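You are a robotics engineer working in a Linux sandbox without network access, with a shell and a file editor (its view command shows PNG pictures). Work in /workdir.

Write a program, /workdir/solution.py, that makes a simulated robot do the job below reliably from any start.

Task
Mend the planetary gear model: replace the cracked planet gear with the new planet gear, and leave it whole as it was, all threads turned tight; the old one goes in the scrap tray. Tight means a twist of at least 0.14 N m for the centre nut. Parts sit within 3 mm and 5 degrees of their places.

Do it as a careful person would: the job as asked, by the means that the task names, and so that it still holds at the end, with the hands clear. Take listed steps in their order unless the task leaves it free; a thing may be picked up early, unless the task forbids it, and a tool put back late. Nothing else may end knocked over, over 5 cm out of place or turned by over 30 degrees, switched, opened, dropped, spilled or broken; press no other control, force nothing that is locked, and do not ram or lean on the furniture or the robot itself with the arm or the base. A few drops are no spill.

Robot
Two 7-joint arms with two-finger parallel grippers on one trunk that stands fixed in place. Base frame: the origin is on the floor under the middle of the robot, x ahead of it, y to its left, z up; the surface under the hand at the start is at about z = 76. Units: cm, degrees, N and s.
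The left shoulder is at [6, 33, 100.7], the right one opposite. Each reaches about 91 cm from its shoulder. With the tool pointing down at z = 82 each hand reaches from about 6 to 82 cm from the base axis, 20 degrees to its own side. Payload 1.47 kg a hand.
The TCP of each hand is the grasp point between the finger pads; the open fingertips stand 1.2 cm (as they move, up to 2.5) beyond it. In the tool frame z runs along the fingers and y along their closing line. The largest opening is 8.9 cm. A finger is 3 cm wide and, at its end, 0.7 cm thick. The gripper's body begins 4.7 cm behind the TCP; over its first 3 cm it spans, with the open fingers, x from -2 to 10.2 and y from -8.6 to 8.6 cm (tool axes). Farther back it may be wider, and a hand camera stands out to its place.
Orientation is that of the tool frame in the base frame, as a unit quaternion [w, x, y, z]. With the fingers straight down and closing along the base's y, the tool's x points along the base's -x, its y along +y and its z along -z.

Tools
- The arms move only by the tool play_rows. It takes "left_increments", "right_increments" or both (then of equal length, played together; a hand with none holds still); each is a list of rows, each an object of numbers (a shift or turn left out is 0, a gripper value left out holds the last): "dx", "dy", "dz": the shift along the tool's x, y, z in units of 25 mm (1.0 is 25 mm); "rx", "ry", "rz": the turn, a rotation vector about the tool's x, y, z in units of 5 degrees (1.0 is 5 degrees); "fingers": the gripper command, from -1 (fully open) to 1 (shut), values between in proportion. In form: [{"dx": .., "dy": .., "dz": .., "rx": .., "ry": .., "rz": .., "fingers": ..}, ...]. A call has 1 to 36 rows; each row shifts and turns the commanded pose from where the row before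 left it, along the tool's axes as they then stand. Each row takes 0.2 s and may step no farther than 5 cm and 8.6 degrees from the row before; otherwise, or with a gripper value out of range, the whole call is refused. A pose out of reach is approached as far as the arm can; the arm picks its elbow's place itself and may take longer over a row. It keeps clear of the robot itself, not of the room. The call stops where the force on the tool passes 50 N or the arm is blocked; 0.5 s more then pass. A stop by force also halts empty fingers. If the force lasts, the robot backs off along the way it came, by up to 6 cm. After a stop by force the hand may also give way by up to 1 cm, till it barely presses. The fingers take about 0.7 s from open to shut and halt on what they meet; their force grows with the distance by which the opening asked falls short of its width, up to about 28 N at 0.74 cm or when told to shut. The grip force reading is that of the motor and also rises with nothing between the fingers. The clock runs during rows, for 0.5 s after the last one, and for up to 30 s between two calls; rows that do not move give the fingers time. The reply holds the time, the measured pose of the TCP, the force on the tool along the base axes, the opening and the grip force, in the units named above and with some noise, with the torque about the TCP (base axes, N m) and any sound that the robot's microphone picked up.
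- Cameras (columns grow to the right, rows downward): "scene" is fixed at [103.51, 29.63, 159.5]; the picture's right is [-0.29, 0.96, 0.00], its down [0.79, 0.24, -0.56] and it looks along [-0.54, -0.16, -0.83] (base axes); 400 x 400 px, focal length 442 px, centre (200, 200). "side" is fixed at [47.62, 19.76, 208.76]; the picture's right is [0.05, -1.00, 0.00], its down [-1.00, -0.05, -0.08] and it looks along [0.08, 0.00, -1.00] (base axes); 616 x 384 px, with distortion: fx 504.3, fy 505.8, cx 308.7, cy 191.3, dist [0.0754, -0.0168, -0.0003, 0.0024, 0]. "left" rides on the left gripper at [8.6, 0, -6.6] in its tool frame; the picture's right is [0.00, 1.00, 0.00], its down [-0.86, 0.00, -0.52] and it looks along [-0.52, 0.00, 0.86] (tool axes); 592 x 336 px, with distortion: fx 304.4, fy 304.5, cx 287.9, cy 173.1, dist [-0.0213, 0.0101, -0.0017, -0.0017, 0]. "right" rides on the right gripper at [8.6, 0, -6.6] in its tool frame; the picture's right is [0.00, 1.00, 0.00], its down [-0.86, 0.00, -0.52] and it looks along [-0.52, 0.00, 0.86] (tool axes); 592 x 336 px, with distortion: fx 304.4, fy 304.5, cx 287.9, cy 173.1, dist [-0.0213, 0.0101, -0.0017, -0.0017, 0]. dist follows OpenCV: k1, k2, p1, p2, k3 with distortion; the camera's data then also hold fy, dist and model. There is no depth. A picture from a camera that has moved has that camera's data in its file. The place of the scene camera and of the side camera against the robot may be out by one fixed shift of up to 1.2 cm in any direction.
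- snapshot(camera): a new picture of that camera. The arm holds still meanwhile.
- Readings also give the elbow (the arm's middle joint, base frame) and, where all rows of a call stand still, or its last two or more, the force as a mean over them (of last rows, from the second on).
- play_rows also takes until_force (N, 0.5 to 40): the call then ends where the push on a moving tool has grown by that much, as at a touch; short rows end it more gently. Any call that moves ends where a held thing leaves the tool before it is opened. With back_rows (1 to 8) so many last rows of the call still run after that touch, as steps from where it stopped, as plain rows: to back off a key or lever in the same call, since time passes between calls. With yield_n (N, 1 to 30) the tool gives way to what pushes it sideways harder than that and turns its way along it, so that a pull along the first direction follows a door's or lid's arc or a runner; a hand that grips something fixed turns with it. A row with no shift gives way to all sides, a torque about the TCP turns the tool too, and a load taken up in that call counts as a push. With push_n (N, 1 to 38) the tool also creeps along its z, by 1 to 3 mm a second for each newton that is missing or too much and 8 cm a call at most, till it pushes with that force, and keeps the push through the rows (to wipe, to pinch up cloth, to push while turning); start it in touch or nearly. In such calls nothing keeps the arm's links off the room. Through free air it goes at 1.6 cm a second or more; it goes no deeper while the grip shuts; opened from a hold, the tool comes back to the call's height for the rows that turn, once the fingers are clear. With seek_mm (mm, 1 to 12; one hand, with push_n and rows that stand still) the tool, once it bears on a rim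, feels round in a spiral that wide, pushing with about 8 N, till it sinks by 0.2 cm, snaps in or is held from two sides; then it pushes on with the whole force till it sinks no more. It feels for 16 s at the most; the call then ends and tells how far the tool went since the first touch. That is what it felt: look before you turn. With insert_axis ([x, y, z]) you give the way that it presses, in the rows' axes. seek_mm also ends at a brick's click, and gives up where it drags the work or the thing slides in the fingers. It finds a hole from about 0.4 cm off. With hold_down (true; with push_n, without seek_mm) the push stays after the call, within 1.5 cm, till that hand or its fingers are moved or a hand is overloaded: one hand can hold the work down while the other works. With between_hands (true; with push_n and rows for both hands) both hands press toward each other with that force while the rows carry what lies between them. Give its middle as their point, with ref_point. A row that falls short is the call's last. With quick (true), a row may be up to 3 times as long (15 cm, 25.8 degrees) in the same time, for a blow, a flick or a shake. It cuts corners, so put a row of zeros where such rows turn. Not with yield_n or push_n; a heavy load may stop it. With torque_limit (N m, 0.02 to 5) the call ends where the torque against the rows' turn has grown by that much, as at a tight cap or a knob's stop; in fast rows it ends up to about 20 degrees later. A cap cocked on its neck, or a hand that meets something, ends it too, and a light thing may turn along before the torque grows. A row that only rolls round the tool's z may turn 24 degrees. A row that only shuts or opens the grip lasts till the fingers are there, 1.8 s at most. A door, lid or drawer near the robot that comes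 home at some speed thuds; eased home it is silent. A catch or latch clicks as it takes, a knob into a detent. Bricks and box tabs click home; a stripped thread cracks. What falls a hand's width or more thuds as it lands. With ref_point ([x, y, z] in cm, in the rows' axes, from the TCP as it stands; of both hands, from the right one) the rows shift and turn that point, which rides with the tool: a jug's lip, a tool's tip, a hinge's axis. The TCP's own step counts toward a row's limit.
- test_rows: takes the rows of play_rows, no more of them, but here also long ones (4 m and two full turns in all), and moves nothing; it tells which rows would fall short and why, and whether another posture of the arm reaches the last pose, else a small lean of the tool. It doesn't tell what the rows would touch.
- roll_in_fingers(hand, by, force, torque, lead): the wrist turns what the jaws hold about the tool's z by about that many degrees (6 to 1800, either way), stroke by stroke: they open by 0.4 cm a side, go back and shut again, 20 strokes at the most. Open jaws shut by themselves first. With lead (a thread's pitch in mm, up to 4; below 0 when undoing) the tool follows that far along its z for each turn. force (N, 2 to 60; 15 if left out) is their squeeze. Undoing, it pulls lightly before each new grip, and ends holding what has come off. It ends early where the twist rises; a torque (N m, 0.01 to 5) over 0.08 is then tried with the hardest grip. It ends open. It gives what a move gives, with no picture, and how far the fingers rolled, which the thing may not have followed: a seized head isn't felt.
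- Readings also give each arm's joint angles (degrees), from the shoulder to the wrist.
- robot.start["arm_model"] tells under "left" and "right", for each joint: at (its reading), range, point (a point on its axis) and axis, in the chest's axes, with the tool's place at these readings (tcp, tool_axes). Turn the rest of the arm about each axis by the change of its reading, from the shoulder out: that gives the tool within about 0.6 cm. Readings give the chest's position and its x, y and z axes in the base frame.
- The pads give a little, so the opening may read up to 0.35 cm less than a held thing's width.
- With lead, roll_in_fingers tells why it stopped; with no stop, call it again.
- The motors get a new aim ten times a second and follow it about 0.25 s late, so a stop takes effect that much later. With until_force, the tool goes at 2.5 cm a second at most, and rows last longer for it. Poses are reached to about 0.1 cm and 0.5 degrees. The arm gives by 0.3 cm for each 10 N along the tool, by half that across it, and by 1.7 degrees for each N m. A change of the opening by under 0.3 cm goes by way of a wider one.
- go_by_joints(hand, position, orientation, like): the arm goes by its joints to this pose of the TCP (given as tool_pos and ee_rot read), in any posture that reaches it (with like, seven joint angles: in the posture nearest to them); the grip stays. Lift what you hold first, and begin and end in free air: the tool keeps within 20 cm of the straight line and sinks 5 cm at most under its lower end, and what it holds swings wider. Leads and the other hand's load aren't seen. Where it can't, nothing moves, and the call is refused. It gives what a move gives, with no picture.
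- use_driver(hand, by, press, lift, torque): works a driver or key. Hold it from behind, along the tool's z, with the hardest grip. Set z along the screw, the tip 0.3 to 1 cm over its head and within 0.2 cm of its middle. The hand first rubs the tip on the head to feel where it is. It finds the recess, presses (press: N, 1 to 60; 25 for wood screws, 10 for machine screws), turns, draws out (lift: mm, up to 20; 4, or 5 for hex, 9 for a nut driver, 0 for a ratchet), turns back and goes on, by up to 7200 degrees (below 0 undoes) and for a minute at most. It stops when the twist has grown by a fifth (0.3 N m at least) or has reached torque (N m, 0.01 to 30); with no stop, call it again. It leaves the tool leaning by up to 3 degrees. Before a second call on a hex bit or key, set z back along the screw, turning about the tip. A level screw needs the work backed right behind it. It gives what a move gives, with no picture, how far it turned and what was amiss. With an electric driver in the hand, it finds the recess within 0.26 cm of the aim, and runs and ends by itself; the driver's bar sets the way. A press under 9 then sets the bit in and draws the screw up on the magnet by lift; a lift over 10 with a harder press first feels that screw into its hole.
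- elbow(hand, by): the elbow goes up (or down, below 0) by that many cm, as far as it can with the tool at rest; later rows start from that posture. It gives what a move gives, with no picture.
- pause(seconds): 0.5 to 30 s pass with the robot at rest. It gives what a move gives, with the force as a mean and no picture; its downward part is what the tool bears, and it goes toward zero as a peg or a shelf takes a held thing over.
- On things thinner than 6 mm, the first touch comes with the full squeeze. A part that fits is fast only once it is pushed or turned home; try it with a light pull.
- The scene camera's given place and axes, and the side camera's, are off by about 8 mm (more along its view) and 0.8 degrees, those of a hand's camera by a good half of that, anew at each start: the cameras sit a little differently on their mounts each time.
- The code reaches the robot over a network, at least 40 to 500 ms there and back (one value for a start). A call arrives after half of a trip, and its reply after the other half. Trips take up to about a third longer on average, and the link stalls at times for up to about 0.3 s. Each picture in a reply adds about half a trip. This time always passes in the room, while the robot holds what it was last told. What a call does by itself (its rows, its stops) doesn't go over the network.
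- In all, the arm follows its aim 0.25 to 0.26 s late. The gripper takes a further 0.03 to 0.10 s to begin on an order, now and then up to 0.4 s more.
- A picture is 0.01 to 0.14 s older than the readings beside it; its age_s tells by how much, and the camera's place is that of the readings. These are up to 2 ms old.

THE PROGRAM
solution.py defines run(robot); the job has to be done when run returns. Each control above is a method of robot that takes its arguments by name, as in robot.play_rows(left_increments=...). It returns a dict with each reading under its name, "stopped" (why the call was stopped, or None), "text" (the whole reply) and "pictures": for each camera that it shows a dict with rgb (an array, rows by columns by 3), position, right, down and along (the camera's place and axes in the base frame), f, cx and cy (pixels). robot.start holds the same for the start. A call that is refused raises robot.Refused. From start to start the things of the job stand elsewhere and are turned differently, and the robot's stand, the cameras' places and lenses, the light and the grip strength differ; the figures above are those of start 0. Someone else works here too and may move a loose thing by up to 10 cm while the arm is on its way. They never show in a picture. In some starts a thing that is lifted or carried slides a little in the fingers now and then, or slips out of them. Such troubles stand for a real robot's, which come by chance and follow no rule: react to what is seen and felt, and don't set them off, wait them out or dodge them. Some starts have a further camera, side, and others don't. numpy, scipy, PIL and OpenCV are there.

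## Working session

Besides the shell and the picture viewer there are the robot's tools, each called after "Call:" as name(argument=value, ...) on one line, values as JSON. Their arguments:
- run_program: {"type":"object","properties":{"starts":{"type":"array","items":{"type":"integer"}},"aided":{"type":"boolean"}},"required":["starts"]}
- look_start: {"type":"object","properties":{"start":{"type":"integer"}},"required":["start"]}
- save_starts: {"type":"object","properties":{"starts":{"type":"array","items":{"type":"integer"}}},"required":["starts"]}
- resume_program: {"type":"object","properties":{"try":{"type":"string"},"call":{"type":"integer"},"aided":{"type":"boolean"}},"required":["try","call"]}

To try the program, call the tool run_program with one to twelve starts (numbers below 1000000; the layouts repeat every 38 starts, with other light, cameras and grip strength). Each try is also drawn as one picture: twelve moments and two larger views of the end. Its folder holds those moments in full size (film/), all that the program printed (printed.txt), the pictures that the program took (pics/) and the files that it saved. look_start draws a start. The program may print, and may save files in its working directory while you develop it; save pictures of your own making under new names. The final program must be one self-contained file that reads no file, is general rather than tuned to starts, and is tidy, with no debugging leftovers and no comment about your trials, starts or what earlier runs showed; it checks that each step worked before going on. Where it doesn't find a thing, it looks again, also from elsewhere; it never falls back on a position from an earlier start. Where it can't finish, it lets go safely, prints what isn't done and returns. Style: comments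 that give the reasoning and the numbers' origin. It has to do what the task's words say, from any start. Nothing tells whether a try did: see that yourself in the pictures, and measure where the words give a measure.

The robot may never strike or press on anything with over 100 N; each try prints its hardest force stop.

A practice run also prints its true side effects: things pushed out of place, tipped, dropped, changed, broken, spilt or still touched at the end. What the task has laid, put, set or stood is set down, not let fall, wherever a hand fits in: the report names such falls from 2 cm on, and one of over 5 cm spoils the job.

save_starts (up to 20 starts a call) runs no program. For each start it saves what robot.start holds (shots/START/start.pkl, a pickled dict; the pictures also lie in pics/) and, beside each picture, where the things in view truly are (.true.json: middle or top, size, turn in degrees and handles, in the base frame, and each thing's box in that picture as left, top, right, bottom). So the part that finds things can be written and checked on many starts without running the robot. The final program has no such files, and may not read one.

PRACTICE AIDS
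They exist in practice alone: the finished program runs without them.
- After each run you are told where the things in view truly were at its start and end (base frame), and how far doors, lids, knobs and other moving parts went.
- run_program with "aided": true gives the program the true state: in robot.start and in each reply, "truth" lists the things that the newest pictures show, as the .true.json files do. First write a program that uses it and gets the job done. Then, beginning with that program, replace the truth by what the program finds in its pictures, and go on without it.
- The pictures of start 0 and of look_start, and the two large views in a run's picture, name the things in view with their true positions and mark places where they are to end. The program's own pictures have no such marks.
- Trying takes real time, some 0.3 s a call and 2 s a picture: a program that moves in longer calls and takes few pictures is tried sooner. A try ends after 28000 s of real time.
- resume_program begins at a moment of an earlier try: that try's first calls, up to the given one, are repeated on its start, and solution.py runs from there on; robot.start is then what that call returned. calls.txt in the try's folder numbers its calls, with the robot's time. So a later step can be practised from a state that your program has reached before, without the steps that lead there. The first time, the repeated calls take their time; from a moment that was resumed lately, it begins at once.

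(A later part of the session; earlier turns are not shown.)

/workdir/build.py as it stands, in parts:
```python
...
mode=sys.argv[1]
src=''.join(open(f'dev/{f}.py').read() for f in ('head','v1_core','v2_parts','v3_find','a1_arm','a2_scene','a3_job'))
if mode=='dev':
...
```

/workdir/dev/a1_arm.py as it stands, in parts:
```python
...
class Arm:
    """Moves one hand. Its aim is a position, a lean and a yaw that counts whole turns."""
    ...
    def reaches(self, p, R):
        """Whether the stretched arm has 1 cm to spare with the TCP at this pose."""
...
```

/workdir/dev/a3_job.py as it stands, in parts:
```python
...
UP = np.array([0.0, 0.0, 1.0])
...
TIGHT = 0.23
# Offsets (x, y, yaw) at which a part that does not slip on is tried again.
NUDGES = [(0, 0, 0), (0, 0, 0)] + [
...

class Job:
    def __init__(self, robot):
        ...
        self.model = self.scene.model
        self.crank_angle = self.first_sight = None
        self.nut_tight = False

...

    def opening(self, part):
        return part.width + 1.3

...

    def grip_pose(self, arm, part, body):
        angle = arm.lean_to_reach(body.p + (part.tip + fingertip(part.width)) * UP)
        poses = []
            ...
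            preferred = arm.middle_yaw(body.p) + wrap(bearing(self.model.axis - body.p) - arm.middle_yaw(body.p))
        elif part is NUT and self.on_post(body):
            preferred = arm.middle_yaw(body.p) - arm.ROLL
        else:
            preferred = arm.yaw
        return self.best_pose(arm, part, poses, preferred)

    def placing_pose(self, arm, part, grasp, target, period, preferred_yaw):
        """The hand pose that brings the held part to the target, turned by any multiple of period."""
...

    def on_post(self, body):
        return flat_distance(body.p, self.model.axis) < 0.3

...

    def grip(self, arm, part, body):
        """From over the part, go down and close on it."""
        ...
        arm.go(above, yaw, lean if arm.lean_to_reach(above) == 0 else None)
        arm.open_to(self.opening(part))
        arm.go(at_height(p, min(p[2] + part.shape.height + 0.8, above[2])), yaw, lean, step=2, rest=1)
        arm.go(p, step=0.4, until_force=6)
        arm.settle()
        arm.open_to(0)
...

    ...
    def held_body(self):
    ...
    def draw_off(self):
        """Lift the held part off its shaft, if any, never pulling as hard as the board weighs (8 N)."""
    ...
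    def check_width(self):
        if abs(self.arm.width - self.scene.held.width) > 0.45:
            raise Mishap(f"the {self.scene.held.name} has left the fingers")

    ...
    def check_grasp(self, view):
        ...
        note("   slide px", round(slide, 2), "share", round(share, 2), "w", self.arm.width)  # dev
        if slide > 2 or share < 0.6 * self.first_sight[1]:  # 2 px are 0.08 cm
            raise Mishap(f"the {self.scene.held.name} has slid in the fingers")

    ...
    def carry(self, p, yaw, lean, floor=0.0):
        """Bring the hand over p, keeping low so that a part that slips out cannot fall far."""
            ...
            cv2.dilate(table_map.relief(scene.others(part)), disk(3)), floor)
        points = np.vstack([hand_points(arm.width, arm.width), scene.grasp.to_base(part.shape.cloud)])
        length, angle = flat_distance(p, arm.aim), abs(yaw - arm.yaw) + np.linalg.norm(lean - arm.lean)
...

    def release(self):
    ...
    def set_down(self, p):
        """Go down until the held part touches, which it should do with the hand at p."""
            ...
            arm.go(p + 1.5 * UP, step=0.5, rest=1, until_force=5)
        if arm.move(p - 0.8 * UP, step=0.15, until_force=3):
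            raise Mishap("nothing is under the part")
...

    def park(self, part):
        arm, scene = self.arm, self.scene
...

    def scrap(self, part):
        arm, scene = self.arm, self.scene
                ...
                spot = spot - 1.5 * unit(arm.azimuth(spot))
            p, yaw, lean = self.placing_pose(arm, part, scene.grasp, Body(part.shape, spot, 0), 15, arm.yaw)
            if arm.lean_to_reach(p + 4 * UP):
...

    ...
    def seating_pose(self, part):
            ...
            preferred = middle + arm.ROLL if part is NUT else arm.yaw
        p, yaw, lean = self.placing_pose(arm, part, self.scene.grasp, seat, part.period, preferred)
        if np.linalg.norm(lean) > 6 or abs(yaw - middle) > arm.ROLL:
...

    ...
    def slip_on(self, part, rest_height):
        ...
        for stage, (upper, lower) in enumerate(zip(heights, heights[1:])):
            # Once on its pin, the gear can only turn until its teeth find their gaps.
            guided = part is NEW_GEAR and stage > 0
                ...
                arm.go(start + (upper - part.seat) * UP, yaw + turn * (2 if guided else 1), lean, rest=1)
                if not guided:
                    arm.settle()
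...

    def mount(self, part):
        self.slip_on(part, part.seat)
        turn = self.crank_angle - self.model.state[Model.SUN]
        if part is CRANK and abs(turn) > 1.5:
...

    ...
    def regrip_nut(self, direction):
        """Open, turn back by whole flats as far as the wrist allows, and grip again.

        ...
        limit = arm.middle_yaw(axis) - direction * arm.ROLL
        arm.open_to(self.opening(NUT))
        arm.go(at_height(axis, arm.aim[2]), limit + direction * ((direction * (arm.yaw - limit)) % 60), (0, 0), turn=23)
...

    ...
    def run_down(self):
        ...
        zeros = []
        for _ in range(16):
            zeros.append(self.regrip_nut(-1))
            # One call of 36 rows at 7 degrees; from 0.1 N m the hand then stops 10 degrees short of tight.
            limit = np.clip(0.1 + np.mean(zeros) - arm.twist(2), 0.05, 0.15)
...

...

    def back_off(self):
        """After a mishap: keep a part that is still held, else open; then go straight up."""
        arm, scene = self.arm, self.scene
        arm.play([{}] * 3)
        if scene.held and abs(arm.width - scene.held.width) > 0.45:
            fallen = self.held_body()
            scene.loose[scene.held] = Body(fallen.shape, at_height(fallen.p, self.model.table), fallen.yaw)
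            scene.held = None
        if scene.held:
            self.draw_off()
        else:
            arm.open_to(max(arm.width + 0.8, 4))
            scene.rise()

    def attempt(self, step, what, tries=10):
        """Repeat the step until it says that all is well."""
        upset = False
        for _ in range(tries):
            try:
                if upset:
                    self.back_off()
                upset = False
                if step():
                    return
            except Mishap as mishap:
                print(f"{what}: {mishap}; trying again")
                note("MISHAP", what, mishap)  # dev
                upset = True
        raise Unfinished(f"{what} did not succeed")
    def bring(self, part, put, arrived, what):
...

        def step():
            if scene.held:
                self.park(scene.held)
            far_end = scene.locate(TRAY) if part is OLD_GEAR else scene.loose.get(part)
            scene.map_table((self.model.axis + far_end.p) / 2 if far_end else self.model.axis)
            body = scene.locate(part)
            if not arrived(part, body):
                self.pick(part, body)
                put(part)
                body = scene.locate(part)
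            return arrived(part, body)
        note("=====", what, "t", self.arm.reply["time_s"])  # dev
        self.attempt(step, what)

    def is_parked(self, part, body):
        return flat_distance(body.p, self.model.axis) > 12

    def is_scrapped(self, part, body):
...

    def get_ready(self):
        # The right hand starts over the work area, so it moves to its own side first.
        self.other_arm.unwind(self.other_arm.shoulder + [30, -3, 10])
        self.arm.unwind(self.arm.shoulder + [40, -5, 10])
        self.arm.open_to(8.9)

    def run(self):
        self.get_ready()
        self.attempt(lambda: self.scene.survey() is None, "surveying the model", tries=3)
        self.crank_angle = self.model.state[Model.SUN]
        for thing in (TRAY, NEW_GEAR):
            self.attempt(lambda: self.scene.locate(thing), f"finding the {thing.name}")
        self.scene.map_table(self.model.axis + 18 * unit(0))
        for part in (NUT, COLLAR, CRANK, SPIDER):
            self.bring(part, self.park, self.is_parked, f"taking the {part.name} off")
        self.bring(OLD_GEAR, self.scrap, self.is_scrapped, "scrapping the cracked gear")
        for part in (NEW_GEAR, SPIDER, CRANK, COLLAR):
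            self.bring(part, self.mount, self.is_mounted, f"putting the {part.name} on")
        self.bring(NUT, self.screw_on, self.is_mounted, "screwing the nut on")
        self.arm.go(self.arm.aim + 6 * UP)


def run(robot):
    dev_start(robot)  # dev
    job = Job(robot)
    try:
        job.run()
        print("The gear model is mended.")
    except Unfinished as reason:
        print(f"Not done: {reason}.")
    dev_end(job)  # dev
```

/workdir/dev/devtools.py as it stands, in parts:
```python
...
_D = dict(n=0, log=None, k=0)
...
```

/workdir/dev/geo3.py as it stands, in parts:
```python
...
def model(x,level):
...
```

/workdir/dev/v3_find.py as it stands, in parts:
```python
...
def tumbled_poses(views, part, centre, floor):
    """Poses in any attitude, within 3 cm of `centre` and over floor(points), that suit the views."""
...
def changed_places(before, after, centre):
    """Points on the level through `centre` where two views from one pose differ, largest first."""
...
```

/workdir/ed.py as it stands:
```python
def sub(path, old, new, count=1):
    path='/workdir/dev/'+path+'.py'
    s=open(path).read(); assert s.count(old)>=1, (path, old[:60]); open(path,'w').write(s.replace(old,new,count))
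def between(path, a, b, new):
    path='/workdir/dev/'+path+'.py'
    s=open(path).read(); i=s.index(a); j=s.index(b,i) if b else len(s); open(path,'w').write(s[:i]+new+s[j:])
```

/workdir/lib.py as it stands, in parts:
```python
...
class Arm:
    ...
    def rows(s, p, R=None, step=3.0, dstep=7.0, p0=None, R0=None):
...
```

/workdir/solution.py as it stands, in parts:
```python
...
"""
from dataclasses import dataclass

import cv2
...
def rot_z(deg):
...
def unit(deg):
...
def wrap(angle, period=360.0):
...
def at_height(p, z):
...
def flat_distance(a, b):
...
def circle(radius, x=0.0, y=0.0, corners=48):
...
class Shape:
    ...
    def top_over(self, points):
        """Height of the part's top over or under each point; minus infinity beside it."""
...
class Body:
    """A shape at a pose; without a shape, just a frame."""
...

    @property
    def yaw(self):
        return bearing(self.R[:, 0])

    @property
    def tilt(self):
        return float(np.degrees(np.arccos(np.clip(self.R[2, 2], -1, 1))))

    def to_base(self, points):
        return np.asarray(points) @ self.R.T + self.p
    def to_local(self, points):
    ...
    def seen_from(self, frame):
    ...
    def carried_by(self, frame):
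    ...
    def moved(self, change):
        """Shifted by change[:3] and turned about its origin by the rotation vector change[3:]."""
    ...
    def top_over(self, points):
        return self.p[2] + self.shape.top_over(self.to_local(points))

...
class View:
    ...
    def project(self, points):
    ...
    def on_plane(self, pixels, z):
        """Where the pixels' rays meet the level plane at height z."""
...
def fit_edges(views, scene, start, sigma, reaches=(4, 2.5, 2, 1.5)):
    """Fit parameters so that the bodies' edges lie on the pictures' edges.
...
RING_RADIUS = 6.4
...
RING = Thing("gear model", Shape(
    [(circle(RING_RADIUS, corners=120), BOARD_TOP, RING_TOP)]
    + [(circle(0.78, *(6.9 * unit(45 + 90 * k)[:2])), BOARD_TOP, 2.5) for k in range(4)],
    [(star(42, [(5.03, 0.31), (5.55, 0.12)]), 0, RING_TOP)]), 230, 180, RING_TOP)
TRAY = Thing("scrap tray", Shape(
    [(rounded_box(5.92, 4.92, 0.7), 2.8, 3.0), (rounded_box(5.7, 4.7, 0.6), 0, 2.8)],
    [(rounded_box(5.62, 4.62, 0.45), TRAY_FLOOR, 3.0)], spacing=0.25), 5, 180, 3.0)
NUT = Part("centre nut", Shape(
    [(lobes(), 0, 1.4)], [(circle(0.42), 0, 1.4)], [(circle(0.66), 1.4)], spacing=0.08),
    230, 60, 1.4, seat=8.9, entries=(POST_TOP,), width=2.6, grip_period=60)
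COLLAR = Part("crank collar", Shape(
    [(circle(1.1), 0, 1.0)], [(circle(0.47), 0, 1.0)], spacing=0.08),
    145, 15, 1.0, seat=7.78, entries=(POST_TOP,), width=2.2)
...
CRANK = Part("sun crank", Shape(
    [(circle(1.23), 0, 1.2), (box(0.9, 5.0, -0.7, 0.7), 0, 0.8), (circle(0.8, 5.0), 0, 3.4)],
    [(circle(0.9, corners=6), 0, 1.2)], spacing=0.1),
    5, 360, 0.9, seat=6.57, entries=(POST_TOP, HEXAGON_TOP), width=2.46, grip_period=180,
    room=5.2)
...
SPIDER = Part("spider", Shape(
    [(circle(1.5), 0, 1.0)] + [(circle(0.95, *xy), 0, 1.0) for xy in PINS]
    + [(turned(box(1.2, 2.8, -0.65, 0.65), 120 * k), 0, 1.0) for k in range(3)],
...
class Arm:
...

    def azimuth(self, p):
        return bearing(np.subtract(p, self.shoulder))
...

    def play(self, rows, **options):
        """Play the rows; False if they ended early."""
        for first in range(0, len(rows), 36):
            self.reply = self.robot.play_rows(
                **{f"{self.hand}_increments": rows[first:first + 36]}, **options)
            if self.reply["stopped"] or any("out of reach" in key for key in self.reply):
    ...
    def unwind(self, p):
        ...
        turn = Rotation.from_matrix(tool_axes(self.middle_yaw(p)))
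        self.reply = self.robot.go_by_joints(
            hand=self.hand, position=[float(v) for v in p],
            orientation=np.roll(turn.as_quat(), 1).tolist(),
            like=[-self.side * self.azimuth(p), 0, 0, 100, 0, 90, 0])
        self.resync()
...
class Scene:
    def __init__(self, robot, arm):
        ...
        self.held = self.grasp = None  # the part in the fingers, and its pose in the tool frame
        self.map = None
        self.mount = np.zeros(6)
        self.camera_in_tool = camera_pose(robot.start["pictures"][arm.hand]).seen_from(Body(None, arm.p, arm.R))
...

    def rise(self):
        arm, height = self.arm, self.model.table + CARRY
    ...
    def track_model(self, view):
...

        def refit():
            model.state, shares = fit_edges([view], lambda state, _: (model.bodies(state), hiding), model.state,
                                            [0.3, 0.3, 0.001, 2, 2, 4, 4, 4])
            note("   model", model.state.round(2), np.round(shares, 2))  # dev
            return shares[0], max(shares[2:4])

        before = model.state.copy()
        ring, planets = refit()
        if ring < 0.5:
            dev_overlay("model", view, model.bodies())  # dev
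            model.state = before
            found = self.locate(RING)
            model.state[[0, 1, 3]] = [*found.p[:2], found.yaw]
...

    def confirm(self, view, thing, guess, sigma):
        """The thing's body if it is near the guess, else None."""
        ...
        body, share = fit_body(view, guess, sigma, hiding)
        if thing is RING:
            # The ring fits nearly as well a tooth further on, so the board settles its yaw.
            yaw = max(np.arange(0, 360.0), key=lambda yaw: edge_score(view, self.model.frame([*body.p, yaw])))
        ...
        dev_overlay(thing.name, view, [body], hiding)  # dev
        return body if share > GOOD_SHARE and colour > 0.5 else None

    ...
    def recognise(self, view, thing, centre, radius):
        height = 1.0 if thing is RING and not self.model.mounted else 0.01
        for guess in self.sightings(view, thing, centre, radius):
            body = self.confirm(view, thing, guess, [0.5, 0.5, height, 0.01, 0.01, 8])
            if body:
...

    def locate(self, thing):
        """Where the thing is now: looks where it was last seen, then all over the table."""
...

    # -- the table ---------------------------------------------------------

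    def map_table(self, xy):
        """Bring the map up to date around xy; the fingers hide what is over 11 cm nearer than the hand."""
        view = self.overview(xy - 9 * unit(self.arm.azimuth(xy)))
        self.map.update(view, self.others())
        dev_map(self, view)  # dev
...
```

```bash
cd /workdir && python - <<'E'
from ed import *
sub('v1_core', """        return self.p[2] + self.shape.top_over(self.to_local(points))""",
"""        return self.p[2] + self.shape.top_over((points - self.p) @ rot_z(self.yaw))""")
sub('v1_core', """    def to_base(self, points):""", """    @property
    def cloud(self):
        return self.to_base(self.shape.cloud)

    def to_base(self, points):""")

# ---- scene
sub('a2_scene', """        self.map = None
""", """        self.fallen = set()  # parts that have left the fingers and have not been seen upright since
        self.map = self.last_overview = None
""")
sub('a2_scene', """    def rise(self):""", """    def top_over(self, points, without):
        \"\"\"The height of the table, or of the highest known thing but one, at each point.\"\"\"
        tops = [body.top_over(points) for body in self.others(without)]
        return np.maximum(self.model.table, np.max(tops, 0))

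    def rise(self):""")
between('a2_scene', "        def refit():", "        before = model.state.copy()", '''        def refit():
            # The gears turn together, by x[8]; against each other they have a degree of play.
            def state(x):
                return start + x[:8] + x[8] * Model.TRAIN
            start = model.state
            x, shares = fit_edges([view], lambda x, _: (model.bodies(state(x)), hiding), np.zeros(9),
                                  [0.3, 0.3, 0.001, 2, 0.2, 1, 1, 4, 2])
            model.state = state(x)
            note("   model", model.state.round(2), np.round(shares, 2))  # dev
            return shares[0], max(shares[2:4])

''')
between('a2_scene', "    def confirm(self", "        if thing is RING:\n            # The ring fits", '''    def standing(self, shift):
        """How far a guess at a standing thing may be out; its height is sure after the survey."""
        return [shift, shift, 0.01 if self.map else 1.0, 0.01, 0.01, 8]

    def confirm(self, view, thing, guess, sigma):
        """The thing's body if it is near the guess, else None."""
        hiding = [] if thing is RING else self.others(thing, view)
        if colour_share(view, guess, thing.hue, hiding) < 0.3:
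            return None
        if self.map is None:
            # Before the survey the camera may be off along its view by a tenth of the distance.
            scaled = [Body(guess.shape, view.p + scale * (guess.p - view.p), guess.R)
                      for scale in np.arange(0.88, 1.13, 0.03)]
            guess = max((fit_body(view, body, sigma, reaches=(9, 5, 3, 2)) for body in scaled),
                        key=lambda fit: fit[1])[0]
        body, share = fit_body(view, guess, sigma, hiding)
''')
sub('a2_scene', """        return body if share > GOOD_SHARE and colour > 0.5 else None""",
"""        # The tray's rim is round and glossy, so from near by less of it shows as an edge.
        return body if share > GOOD_SHARE - 0.1 * (thing is TRAY) and colour > 0.5 else None""")
sub('a2_scene', """        height = 1.0 if thing is RING and not self.model.mounted else 0.01
        for guess in self.sightings(view, thing, centre, radius):
            body = self.confirm(view, thing, guess, [0.5, 0.5, height, 0.01, 0.01, 8])""",
"""        for guess in self.sightings(view, thing, centre, radius):
            body = self.confirm(view, thing, guess, self.standing(0.5))""")
between('a2_scene', "    def locate(self, thing):", "    # -- the table ---", '''    def search(self, thing, xy):
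        """Look for the thing, standing upright, within 30 cm of xy."""
        view = self.overview(xy)
        for guess in self.sightings(view, thing, xy, 30):
            guess, share = fit_body(view, guess, self.standing(1))
            note("   sighting", thing.name, guess.p.round(1), round(share, 2))  # dev
            body = share > 0.35 and self.arm.lean_to_reach(guess.p) < 40 and self.inspect(thing, guess.p)
            if body:
                return body
        return None

    def examine(self, part, p):
        """Look for the part near p from three sides, whichever way it lies, and note where it is."""
        arm, others, views = self.arm, self.others(part), []
        arm.open_to(8.9)
        for turn in (-120, 0, 120):
            self.hover(p + 4 * unit(arm.azimuth(p) + turn), arm.middle_yaw(p) + turn)
            views.append(self.look())

        def fit(guess):
            change, (share,) = fit_edges(views, lambda x, _: ([guess.moved(x)], others), np.zeros(6),
                                         [0.4] * 3 + [10] * 3, (5, 3, 2, 1.5))
            body = guess.moved(change)
            colour = np.mean([colour_share(view, body, part.hue, others) for view in views])
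            note("     fit", body.p.round(2), "tilt", round(body.tilt), "share", round(share, 2), "colour", round(colour, 2))  # dev
            # Some parts look much the same upside down; they are then taken to be upright.
            return (share + 0.08 * (body.tilt < 90)) * (share > GOOD_SHARE and colour > 0.5), body

        guesses = tumbled_poses(views, part, at_height(p, self.top_over(p, part) + 1.5),
                                lambda points: self.top_over(points, part))
        guesses += [*self.sightings(views[1], part, p, 5), self.model.seat(part)]
        score, body = max(map(fit, guesses), key=lambda found: found[0])
        note("   examined", part.name, p.round(1), body.p.round(2), "tilt", round(body.tilt), "score", round(score, 2))  # dev
        for view in views: dev_overlay("fallen " + part.name, view, [body], others)  # dev
        if not score:
            return None
        upright = body.tilt < 5 and self.inspect(part, body.p)
        if upright and np.linalg.norm(upright.p - body.p) < 0.4:
            self.fallen.discard(part)
            return upright
        self.fallen.add(part)
        self.loose[part] = body
        return body

    def find_fallen(self, part, p):
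        """Examine the place where the part was lost, then those where the table has changed."""
        body = self.examine(part, p)
        if body or self.last_overview is None:
            return body
        xy, before = self.last_overview
        view = self.overview(xy)
        for place in changed_places(before, view, at_height(xy, self.model.table))[:4]:
            # What lies on something higher is nearer along the same ray.
            place = view.on_plane(view.project(place), self.top_over(place, part) + 1)
            body = self.arm.lean_to_reach(place) < 40 and self.examine(part, place)
            if body:
                return body
        return None

    def locate(self, thing):
        """Where the thing is now: looks where it was last seen, then ever more widely."""
        last = self.model.seat(thing) if thing in self.model.mounted else self.loose.get(thing)
        body = None
        if last and thing not in self.fallen:
            body = self.inspect(thing, last.p) or self.search(thing, last.p)
        if last and isinstance(thing, Part):
            body = body or self.find_fallen(thing, last.cloud.mean(0))
        if body:
            return body
        self.fallen.discard(thing)
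        for xy in sorted(LOOKOUTS, key=lambda xy: flat_distance(xy, last.p)) if last else LOOKOUTS:
            body = self.search(thing, xy)
            if body:
                return body
        raise Unfinished(f"the {thing.name} is nowhere to be seen")

''')
sub('a2_scene', """        view = self.overview(xy - 9 * unit(self.arm.azimuth(xy)))
""", """        xy = xy - 9 * unit(self.arm.azimuth(xy))
        view = self.overview(xy)
        self.last_overview = xy, view
""")

# ---- arm: refusals
sub('a1_arm', """    def play(self, rows, **options):""", """    def call(self, control, **arguments):
        try:
            self.reply = getattr(self.robot, control)(**arguments)
        except self.robot.Refused as refusal:
            self.resync()
            raise Mishap(f"the robot refused a move ({refusal})") from refusal

    def play(self, rows, **options):""")
sub('a1_arm', """            self.reply = self.robot.play_rows(
                **{f"{self.hand}_increments": rows[first:first + 36]}, **options)""",
"""            self.call("play_rows", **{f"{self.hand}_increments": rows[first:first + 36]}, **options)""")
sub('a1_arm', """        self.reply = self.robot.go_by_joints(
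            hand=self.hand, position=[float(v) for v in p],
            orientation=np.roll(turn.as_quat(), 1).tolist(),
            like=[-self.side * self.azimuth(p), 0, 0, 100, 0, 90, 0])""",
"""        self.call("go_by_joints", hand=self.hand, position=[float(v) for v in p],
                  orientation=np.roll(turn.as_quat(), 1).tolist(),
                  like=[-self.side * self.azimuth(p), 0, 0, 100, 0, 90, 0])""")

# ---- job
between('a3_job', "# Offsets (x, y, yaw)", "class Job:", '''# Shifts along x and y, and turns (cm at the part's key), for a part that does not slip on.
NUDGES = [np.zeros(3)] * 2 + [size * sign * way for size in (0.06, 0.12, 0.18)
                              for way in np.eye(3)[::-1] for sign in (1, -1)]
# The fingers open this much wider than what they are to take.
SLACK = 1.3
# The hand leans about its closing line from 25 degrees with the camera down to 50 with it up;
# beyond that the camera or the wrist would come within 2 cm of the table.
LEANS = np.arange(-25, 51, 5)


def hand_points(width, slack):
    """The outside of fingertips, knuckles, gripper body and wrist (tool frame), with margins."""
    def patch(x0, x1, y0, y1, z, spacing):
        x, y = np.meshgrid(np.arange(x0, x1 + 0.01, spacing), np.arange(y0, y1 + 0.01, spacing))
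        half = np.c_[x.ravel(), y.ravel(), np.full(x.size, z)]
        return np.vstack([half, half * [1, -1, 1]])
    tip, opening = fingertip(width), width + slack
    return np.vstack([patch(-1.6, 1.6, width / 2 + 0.2, opening / 2 + 1.0, tip, 0.2),
                      patch(-2.0, 2.0, width / 2 + 0.3, opening / 2 + 4.5, tip - 4.2, 0.5),
                      patch(-2.5, 11.0, 0, 9.0, -4.7, 0.5),
                      *(np.c_[circle(2 + 0.45 * back), np.full(48, -back)] for back in range(8, 27))])


def righting_lean(grasp):
    """The lean that brings a part held like this nearest to upright, and the tilt that is left."""
    tilts = [grasp.carried_by(Body(None, np.zeros(3), tool_axes(0, lean_towards(180, angle)))).tilt
             for angle in LEANS]
    return LEANS[np.argmin(tilts)], min(tilts)


''')
sub('a3_job', "        self.crank_angle = self.first_sight = None\n", "        self.as_found = self.first_sight = None\n")
between('a3_job', "    def opening(self, part):", "    def grip_pose", '''    def overlap(self, part, width, p, R):
        """How much higher the open hand would have to be to clear all but this part."""
        hand = p + hand_points(width, SLACK) @ R.T
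        return max((self.scene.top_over(hand, part) - hand[:, 2]).max(), 0)

    def best_pose(self, part, poses, preferred_yaw):
        """Of the hand poses (p, yaw, lean) that the wrist allows, a clear one near this yaw."""
        arm = self.arm

        def cost(pose):
            p, yaw, lean = pose
            beyond = abs(yaw - arm.middle_yaw(p)) > arm.ROLL
            overlap = self.overlap(part, part.width, p, tool_axes(yaw, lean))
            return 1e4 * beyond + 1e3 * min(overlap, 5) + abs(yaw - preferred_yaw)

        poses = [(p, arm.middle_yaw(p) + wrap(yaw - arm.middle_yaw(p)), lean) for p, yaw, lean in poses]
        note("   pose cost", round(min(map(cost, poses))))  # dev
        return min(poses, key=cost)

''')
sub('a3_job', "    def grip_pose(self, arm, part, body):\n", "    def grip_pose(self, part, body):\n        arm = self.arm\n")
sub('a3_job', "return self.best_pose(arm, part, poses, preferred)", "return self.best_pose(part, poses, preferred)")
between('a3_job', "    def placing_pose", "    def on_post", '''    def rescue_pose(self, part, body):
        """Hand pose and grip width for a part that lies askew: clear, deep, and good for righting it."""
        arm, middle, choices = self.arm, body.cloud.mean(0), []
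        for yaw in arm.middle_yaw(middle) + np.arange(-arm.ROLL, arm.ROLL + 1, 5):
            for lean in (lean_towards(yaw + 180, angle) for angle in (-25, 0, 25)):
                R = tool_axes(yaw, lean)
                x, y, _ = ((body.cloud - middle) @ R).T
                y = y[np.abs(x) < 1.8]
                width = np.ptp(y) + 0.2
                # The fingertips go 0.8 cm past its middle where there is room, and at least to it.
                p = middle + R @ [0, (y.min() + y.max()) / 2, 0.8 - fingertip(width)]
                lift = self.overlap(part, width, p - 0.15 * UP, R)
                tilt = righting_lean(body.seen_from(Body(None, p, R)))[1]
                unfit = not arm.reaches(p, R) or width > 7.6
                choices.append((1e4 * unfit + 300 * max(lift - 0.8, 0) + 10 * lift + tilt,
                                (p + lift * UP, yaw, lean), width))
        note("   rescue cost", round(min(choice[0] for choice in choices)))  # dev
        return min(choices, key=lambda choice: choice[0])[1:]

    def placing_pose(self, target, period, preferred_yaw):
        """The hand pose that brings the held part to the target, turned by any multiple of period."""
        grasp, poses = self.scene.grasp, []
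        for turn in np.arange(0, 360, period):
            R = rot_z(turn) @ target.R @ grasp.R.T
            poses.append((target.p - R @ grasp.p, *yaw_and_lean(R)))
        return self.best_pose(self.scene.held, poses, preferred_yaw)

''')
between('a3_job', "    def grip(self, arm, part, body):", "        if part is NUT and self.on_post(body):\n            body = self.unscrew", '''    def close_on(self, body, pose, width):
        """From over the body, go down to the pose and shut the fingers."""
        arm, (p, yaw, lean) = self.arm, pose
        above = at_height(p, arm.aim[2])
        arm.go(above, yaw, lean if arm.lean_to_reach(above) == 0 else None)
        arm.open_to(width + SLACK)
        arm.go(at_height(p, min(p[2] + np.ptp(body.cloud[:, 2]) + 1, above[2])), yaw, lean, step=2, rest=1)
        arm.go(p, step=0.4, until_force=6)
        arm.settle()
        arm.open_to(0)
        note("grip", arm.p, round(yaw), lean.round(), "w", round(width, 2), arm.width, "F", arm.reading("force"))  # dev

    def pick_fallen(self, part, body):
        arm, scene = self.arm, self.scene
        scene.hover(body.cloud.mean(0))
        self.close_on(body, *self.rescue_pose(part, body))
        if arm.is_empty:
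            raise Mishap(f"the fingers missed the {part.name}")
        scene.held, scene.grasp = part, scene.loose.pop(part).seen_from(Body(None, arm.p, arm.R))
        self.draw_off()

    def pick(self, part, body):
        arm, scene = self.arm, self.scene
        in_model = flat_distance(body.p, self.model.axis) < RING_RADIUS
        self.close_on(body, self.grip_pose(part, body), part.width)
        # The nut may be caught on its lobes, which are 0.3 cm wider than its flats.
        if abs(arm.width - part.width) > 0.35:
            if not arm.is_empty and not in_model:
                scene.fallen.add(part)
            raise Mishap(f"the fingers missed the {part.name}")
''')
sub('a3_job', """        if abs(self.arm.width - self.scene.held.width) > 0.45:
""", """        if self.arm.is_empty:
""")
sub('a1_arm', """    def azimuth(self, p):""", """    @property
    def is_empty(self):
        \"\"\"With the fingers told to shut: they are closer than the thinnest part allows.\"\"\"
        return self.width < 0.45

    def azimuth(self, p):""")
sub('a3_job', "share < 0.6 * self.first_sight[1]", "share < 0.7 * self.first_sight[1]")
sub('a3_job', "points = np.vstack([hand_points(arm.width, arm.width), scene.grasp.to_base(part.shape.cloud)])",
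    "points = np.vstack([hand_points(arm.width, 0), scene.grasp.cloud])")
sub('a3_job', "        arm.open_to(self.opening(part))\n        scene.rise()\n\n    def set_down", "        arm.open_to(arm.width + SLACK)\n        scene.rise()\n\n    def set_down")
sub('a3_job', "if arm.move(p - 0.8 * UP, step=0.15, until_force=3):", "if arm.move(p - 1.5 * UP, step=0.15, until_force=3):")
between('a3_job', "    def park(self, part):", "    def scrap(self", '''    def upright_pose(self, part, spot):
        # The crank goes back one way round only, so it is laid down the way it sits in the model.
        seated = self.model.seat(part).R
        target = Body(part.shape, spot - at_height(seated @ part.shape.middle, 0) * (part is CRANK), seated)
        turned_as_seated = yaw_and_lean(target.R @ self.scene.grasp.R.T)[0]
        middle = self.arm.middle_yaw(spot)
        preferred = middle + wrap(turned_as_seated - middle) if part is CRANK else self.arm.yaw
        return self.placing_pose(target, 15, preferred)

    def righting_pose(self, part, spot):
        """Leans a part that was taken up askew towards upright; let go, it tips onto its base."""
        arm, grasp, poses = self.arm, self.scene.grasp, []
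        angle = righting_lean(grasp)[0]
        for yaw in arm.middle_yaw(spot) + np.array([-90, -60, -30, 0, 30, 60, 90]):
            lean = lean_towards(yaw + 180, angle)
            cloud = grasp.cloud @ tool_axes(yaw, lean).T
            poses.append((spot - at_height(cloud.mean(0), cloud[:, 2].min()), yaw, lean))
        return self.best_pose(part, poses, arm.middle_yaw(spot) + 60)

    def park(self, part):
        spot = self.scene.parking_spot(part)
        p, yaw, lean = (self.righting_pose if part in self.scene.fallen else self.upright_pose)(part, spot)
        note("   park", spot.round(1), round(yaw), lean.round())  # dev
        self.carry(p, yaw, lean)
        self.set_down(p)

''')
sub('a3_job', "self.placing_pose(arm, part, scene.grasp, Body(part.shape, spot, 0), 15, arm.yaw)", "self.placing_pose(Body(part.shape, spot, 0), 15, arm.yaw)")
sub('a3_job', "self.placing_pose(arm, part, self.scene.grasp, seat, part.period, preferred)", "self.placing_pose(seat, part.period, preferred)")
between('a3_job', "            # Once on its pin, the gear can only turn", "                if not guided:", '''            # The first stage is a round hole. Once on its pin, the gear can only turn.
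            guided = part is NEW_GEAR and stage > 0
            for dx, dy, turn in NUDGES:
                if (turn and stage == 0) or ((dx or dy) and guided):
                    continue
                start = at_height(arm.aim, p[2]) if guided else p + [dx, dy, 0]
                arm.go(start + (upper - part.seat) * UP, yaw + np.degrees(turn / part.key), lean, rest=1)
''')
sub('a3_job', "turn = self.crank_angle - self.model.state[Model.SUN]", "turn = (self.as_found - self.model.state)[Model.SUN]")
sub('a3_job', "arm.open_to(self.opening(NUT))", "arm.open_to(NUT.width + SLACK)", 5)
sub('a3_job', """        for _ in range(16):
            zeros.append(self.regrip_nut(-1))
""", """        for stroke in range(16):
            if stroke > 1:
                # The board follows the grip, so this also takes it back to where it stood.
                self.model.state[:2] += np.clip((self.as_found - self.model.state)[:2], -0.07, 0.07)
            zeros.append(self.regrip_nut(-1))
""")
between('a3_job', "    def back_off(self):", "    def attempt(self", '''    def back_off(self):
        """After a mishap: keep a part that is still held, else open; then go straight up."""
        arm, scene = self.arm, self.scene
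        arm.play([{}] * 3)
        if scene.held and arm.is_empty:
            scene.fallen.add(scene.held)
            scene.held, scene.loose[scene.held] = None, self.held_body()
        if scene.held:
            self.draw_off()
        else:
            arm.open_to(max(arm.width + 0.8, 4))
            scene.rise()

    def let_go(self):
        """Put down whatever is held, in a free place or else right below, and take the hand away."""
        arm, scene = self.arm, self.scene
        with suppress(Mishap, Unfinished):
            self.back_off()
            if scene.held:
                self.park(scene.held)
        with suppress(Mishap):
            if scene.held:
                arm.move(at_height(arm.aim, self.model.table + 2.5), step=0.25, until_force=3)
                self.release()
            scene.rise()
            arm.go(arm.aim + 6 * UP, None, scene.needed_lean(arm.aim + 6 * UP))

''')
between('a3_job', "        def step():\n            if scene.held:", '        note("=====", what', '''        def step():
            if scene.held:
                self.park(scene.held)
            if part not in scene.fallen:
                far_end = scene.locate(TRAY) if part is OLD_GEAR else scene.loose.get(part)
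                scene.map_table((self.model.axis + far_end.p) / 2 if far_end else self.model.axis)
            body = scene.locate(part)
            if arrived(part, body):
                return True
            if part in scene.fallen:
                self.pick_fallen(part, body)
                self.park(part)
                return False
            self.pick(part, body)
            put(part)
            return arrived(part, scene.locate(part))
''')
sub('a3_job', "        return flat_distance(body.p, self.model.axis) > 12", "        return part not in self.scene.fallen and flat_distance(body.p, self.model.axis) > 12")
between('a3_job', "    def get_ready(self):", None, '''    def get_ready(self):
        # The right hand starts over the work area, so it moves to its own side first.
        self.other_arm.unwind(self.other_arm.shoulder + [30, -3, 10])
        self.arm.unwind(self.arm.shoulder + [40, -5, 10])
        return True

    def survey(self):
        scene = self.scene
        scene.survey()
        self.as_found = self.model.state.copy()
        scene.locate(TRAY)
        scene.locate(NEW_GEAR)
        scene.map_table(self.model.axis + 18 * unit(0))
        return True

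    def steps(self):
        """The job: what each step is, and a function that tells whether it has been done."""
        def bring(part, put, arrived):
            return lambda: self.bring(part, put, arrived)

        scrap = bring(OLD_GEAR, self.scrap, self.is_scrapped)
        return [("getting ready", self.get_ready), ("surveying the table", self.survey),
                *((f"taking the {part.name} off", bring(part, self.park, self.is_parked))
                  for part in (NUT, COLLAR, CRANK, SPIDER)),
                ("scrapping the cracked gear", scrap),
                *((f"putting the {part.name} on", bring(part, self.mount, self.is_mounted))
                  for part in (NEW_GEAR, SPIDER, CRANK, COLLAR)),
                ("screwing the nut on", bring(NUT, self.screw_on, self.is_mounted)),
                ("checking that the cracked gear is still in the tray", scrap)]


def run(robot):
    dev_start(robot)  # dev
    job = Job(robot)
    steps = job.steps()
    try:
        while steps:
            job.attempt(*steps[0])
            del steps[0]
        print("The gear model is mended.")
    except Unfinished as reason:
        print(f"Stopped because {reason}. Not done: {'; '.join(what for what, _ in steps)}.")
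    finally:
        job.let_go()
    dev_end(job)  # dev
''')
between('a3_job', "    def attempt(self", "    def is_parked", '''    def attempt(self, what, step):
        """Repeat the step until it says that all is well."""
        note("=====", what, "t", self.arm.reply["time_s"])  # dev
        upset = False
        for _ in range(12):
            try:
                if upset:
                    self.back_off()
                upset = False
                if step():
                    return
            except Mishap as mishap:
                print(f"While {what}: {mishap}; trying again.")
                note("MISHAP", what, mishap)  # dev
                upset = True
        raise Unfinished(f"{what} did not succeed")

    def bring(self, part, put, arrived):
        """Take the part and put it; whether a fresh look then shows that it has arrived."""
        scene = self.scene
        if scene.held:
            self.park(scene.held)
        if part not in scene.fallen:
            far_end = scene.locate(TRAY) if part is OLD_GEAR else scene.loose.get(part)
            scene.map_table((self.model.axis + far_end.p) / 2 if far_end else self.model.axis)
        body = scene.locate(part)
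        if arrived(part, body):
            return True
        if part in scene.fallen:
            self.pick_fallen(part, body)
            self.park(part)
            return False
        self.pick(part, body)
        put(part)
        return arrived(part, scene.locate(part))

''')
sub('head', "from dataclasses import dataclass\n", "from contextlib import suppress\nfrom dataclasses import dataclass\n")
E
python build.py dev; python -m pyflakes solution.py 2>/dev/null | head; grep -n "opening\|crank_angle" dev/a3_job.py
```

```text
dev 1901 lines
32:    tip, opening = fingertip(width), width + slack
33:    return np.vstack([patch(-1.6, 1.6, width / 2 + 0.2, opening / 2 + 1.0, tip, 0.2),
34:                      patch(-2.0, 2.0, width / 2 + 0.3, opening / 2 + 4.5, tip - 4.2, 0.5),
```

```bash
cd /workdir && python - <<'E'
from ed import *
sub('a3_job', "scene.held, scene.loose[scene.held] = None, self.held_body()", "scene.loose[scene.held], scene.held = self.held_body(), None")
E
cat > dev/probe_drop.py <<'E'


# ---- practice only: lets each step's part fall once on its way, to exercise the recovery
DROP_ZONE = (6.0, 11.0)
_attempt, _follow = Job.attempt, Arm.follow
def attempt(self, what, step):
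    _D['drop'] = True; _D['job'] = self
    _D.setdefault('rng', np.random.default_rng(int(abs(self.arm.p[0] * 1000 + self.arm.p[1] * 77))))
    return _attempt(self, what, step)
def follow(self, poses):
    job = _D['job']
    if _D['drop']:
        want = _D['rng'].uniform(*DROP_ZONE)
        d = [flat_distance(p[0], job.model.axis) for p in poses]
        k = int(np.argmin(np.abs(np.array(d) - want)))
        if abs(d[k] - want) < 1.5:
            _D['drop'] = False
            _follow(self, poses[:k + 1])
            note('DROP', job.scene.held.name, 'dist', round(d[k], 1), 'height', round(job.held_body().p[2] - 76, 1), self.p)
            self.open_to(self.width + 0.8); self.play([{}] * 2); self.open_to(0)
            raise Mishap('dropped on purpose')
    return _follow(self, poses)
Job.attempt, Arm.follow = attempt, follow
E
python build.py dev dev/probe_drop.py
```

```text
dev 1924 lines
```

Call:
run_program(starts=[2,12])

```text
start 2: the program ran to its end; ended at 2924 s after 1190 calls; force stops 0; side effects: none; picture: runs/024_start2/film.png
truly, at the start (base frame, cm): planet carrier middle [61.8, 26.0, 80.3], turned -90.0 degrees; sun gear middle [61.8, 26.0, 81.3], turned -90.0 degrees; planet gear middle [70.6, 10.5, 77.2], turned -146.0 degrees; planet gear middle [64.7, 27.7, 80.0], turned -42.0 degrees; planet gear middle [58.9, 27.7, 80.1], turned 174.0 degrees; three-armed spider middle [61.8, 25.1, 81.7], turned -90.0 degrees; sun crank middle [63.8, 24.8, 84.2], turned -30.0 degrees; crank collar middle [61.8, 26.0, 84.3], turned -90.0 degrees; centre nut middle [61.8, 26.0, 85.6], turned -90.0 degrees; cracked planet gear middle [61.8, 22.6, 80.0], turned 102.0 degrees; scrap tray top [77.4, 38.7, 76.4], turned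 -83.0 degrees; dust cloth middle [51.2, -20.2, 76.1]; planetary gear board middle [61.0, 26.0, 81.0], turned -90.0 degrees
truly, at the end (base frame, cm): planet carrier middle [61.8, 26.0, 80.3], turned -91.0 degrees; sun gear middle [61.8, 26.0, 81.3], turned -80.0 degrees; planet gear middle [61.7, 22.7, 80.0], turned 43.0 degrees; planet gear middle [64.8, 27.6, 80.0], turned -53.0 degrees; planet gear middle [58.9, 27.8, 80.1], turned 163.0 degrees; three-armed spider middle [61.1, 26.5, 81.7], turned 148.0 degrees; sun crank middle [64.0, 25.2, 84.2], turned -20.0 degrees; centre nut middle [61.8, 26.0, 85.6], turned 29.0 degrees; cracked planet gear middle [76.0, 38.8, 77.5], turned 122.0 degrees; scrap tray top [77.4, 38.7, 76.4], turned -83.0 degrees; scrap tray middle [77.4, 38.7, 77.5], turned -83.0 degrees; planetary gear board middle [61.0, 26.1, 81.0], turned -95.0 degrees; dust cloth middle [51.2, -20.2, 76.1]; cam model middle [98.8, 8.0, 91.0], turned -90.0 degrees
While surveying the table: the model is no longer where it was seen; trying again.
While taking the centre nut off: dropped on purpose; trying again.
While taking the crank collar off: dropped on purpose; trying again.
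While taking the sun crank off: dropped on purpose; trying again.
While taking the spider off: dropped on purpose; trying again.
While scrapping the cracked gear: dropped on purpose; trying again.
While putting the new planet gear on: dropped on purpose; trying again.
While putting the spider on: the fingers missed the spider; trying again.
While putting the spider on: dropped on purpose; trying again.
While putting the sun crank on: dropped on purpose; trying again.
While putting the crank collar on: dropped on purpose; trying again.
While screwing the nut on: dropped on purpose; trying again.
While screwing the nut on: the centre nut has left the fingers; trying again.
While screwing the nut on: the fingers missed the centre nut; trying again.
While screwing the nut on: the centre nut has left the fingers; trying again.
While screwing the nut on: the fingers missed the centre nut; trying again.
The gear model is mended.

start 12: the program ran to its end; ended at 529 s after 300 calls; force stops 0; side effects: none; picture: runs/024_start12/film.png
truly, at the start (base frame, cm): planet carrier middle [56.8, 16.0, 80.3], turned -90.0 degrees; sun gear middle [56.8, 16.0, 81.3], turned -90.0 degrees; planet gear middle [51.9, -5.8, 77.2], turned 113.0 degrees; planet gear middle [59.7, 17.7, 80.0], turned -42.0 degrees; planet gear middle [53.9, 17.7, 80.1], turned 174.0 degrees; three-armed spider middle [56.8, 15.1, 81.7], turned -90.0 degrees; sun crank middle [58.8, 14.8, 84.2], turned -30.0 degrees; crank collar middle [56.8, 16.0, 84.3], turned -90.0 degrees; centre nut middle [56.8, 16.0, 85.6], turned -90.0 degrees; cracked planet gear middle [56.8, 12.6, 80.0], turned 102.0 degrees; scrap tray top [55.8, 36.3, 76.4], turned -96.0 degrees; scrap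 tray middle [55.8, 36.3, 77.5], turned -96.0 degrees; planetary gear board middle [56.0, 16.0, 81.0], turned -90.0 degrees; dust cloth middle [46.2, -30.2, 76.1]
truly, at the end (base frame, cm): planet carrier middle [56.8, 16.0, 80.3], turned -90.0 degrees; sun gear middle [56.8, 16.0, 81.3], turned -90.0 degrees; planet gear middle [51.9, -5.8, 77.2], turned 113.0 degrees; planet gear middle [59.7, 17.7, 80.0], turned -42.0 degrees; planet gear middle [53.8, 17.7, 80.1], turned 174.0 degrees; three-armed spider middle [56.8, 15.2, 81.7], turned -90.0 degrees; sun crank middle [58.8, 14.8, 84.2], turned -30.0 degrees; crank collar middle [56.8, 16.0, 84.3], turned -91.0 degrees; centre nut middle [53.3, 8.6, 78.8], turned 149.0 degrees; cracked planet gear middle [56.8, 12.7, 80.0], turned 102.0 degrees; scrap tray top [55.8, 36.3, 76.4], turned -96.0 degrees; planetary gear board middle [56.0, 16.0, 81.0], turned -90.0 degrees; scrap tray middle [55.8, 36.3, 77.5], turned -96.0 degrees; dust cloth middle [46.2, -30.2, 76.1]
While taking the centre nut off: dropped on purpose; trying again.
While taking the centre nut off: the left hand was stopped; trying again.
While taking the centre nut off: the left hand was stopped; trying again.
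While taking the centre nut off: the left hand was stopped; trying again.
While taking the centre nut off: the left hand was stopped; trying again.
While taking the centre nut off: the left hand was stopped; trying again.
While taking the centre nut off: the left hand was stopped; trying again.
While taking the centre nut off: the left hand was stopped; trying again.
While taking the centre nut off: the left hand was stopped; trying again.
While taking the centre nut off: the left hand was stopped; trying again.
While taking the centre nut off: the left hand was stopped; trying again.
While taking the centre nut off: the left hand was stopped; trying again.
Stopped because taking the centre nut off did not succeed. Not done: taking the centre nut off; taking the crank collar off; taking the sun crank off; taking the spider off; scrapping the cracked gear; putting the new planet gear on; putting the spider on; putting the sun crank on; putting the crank collar on; screwing the nut on; checking that the cracked gear is still in the tray.
```

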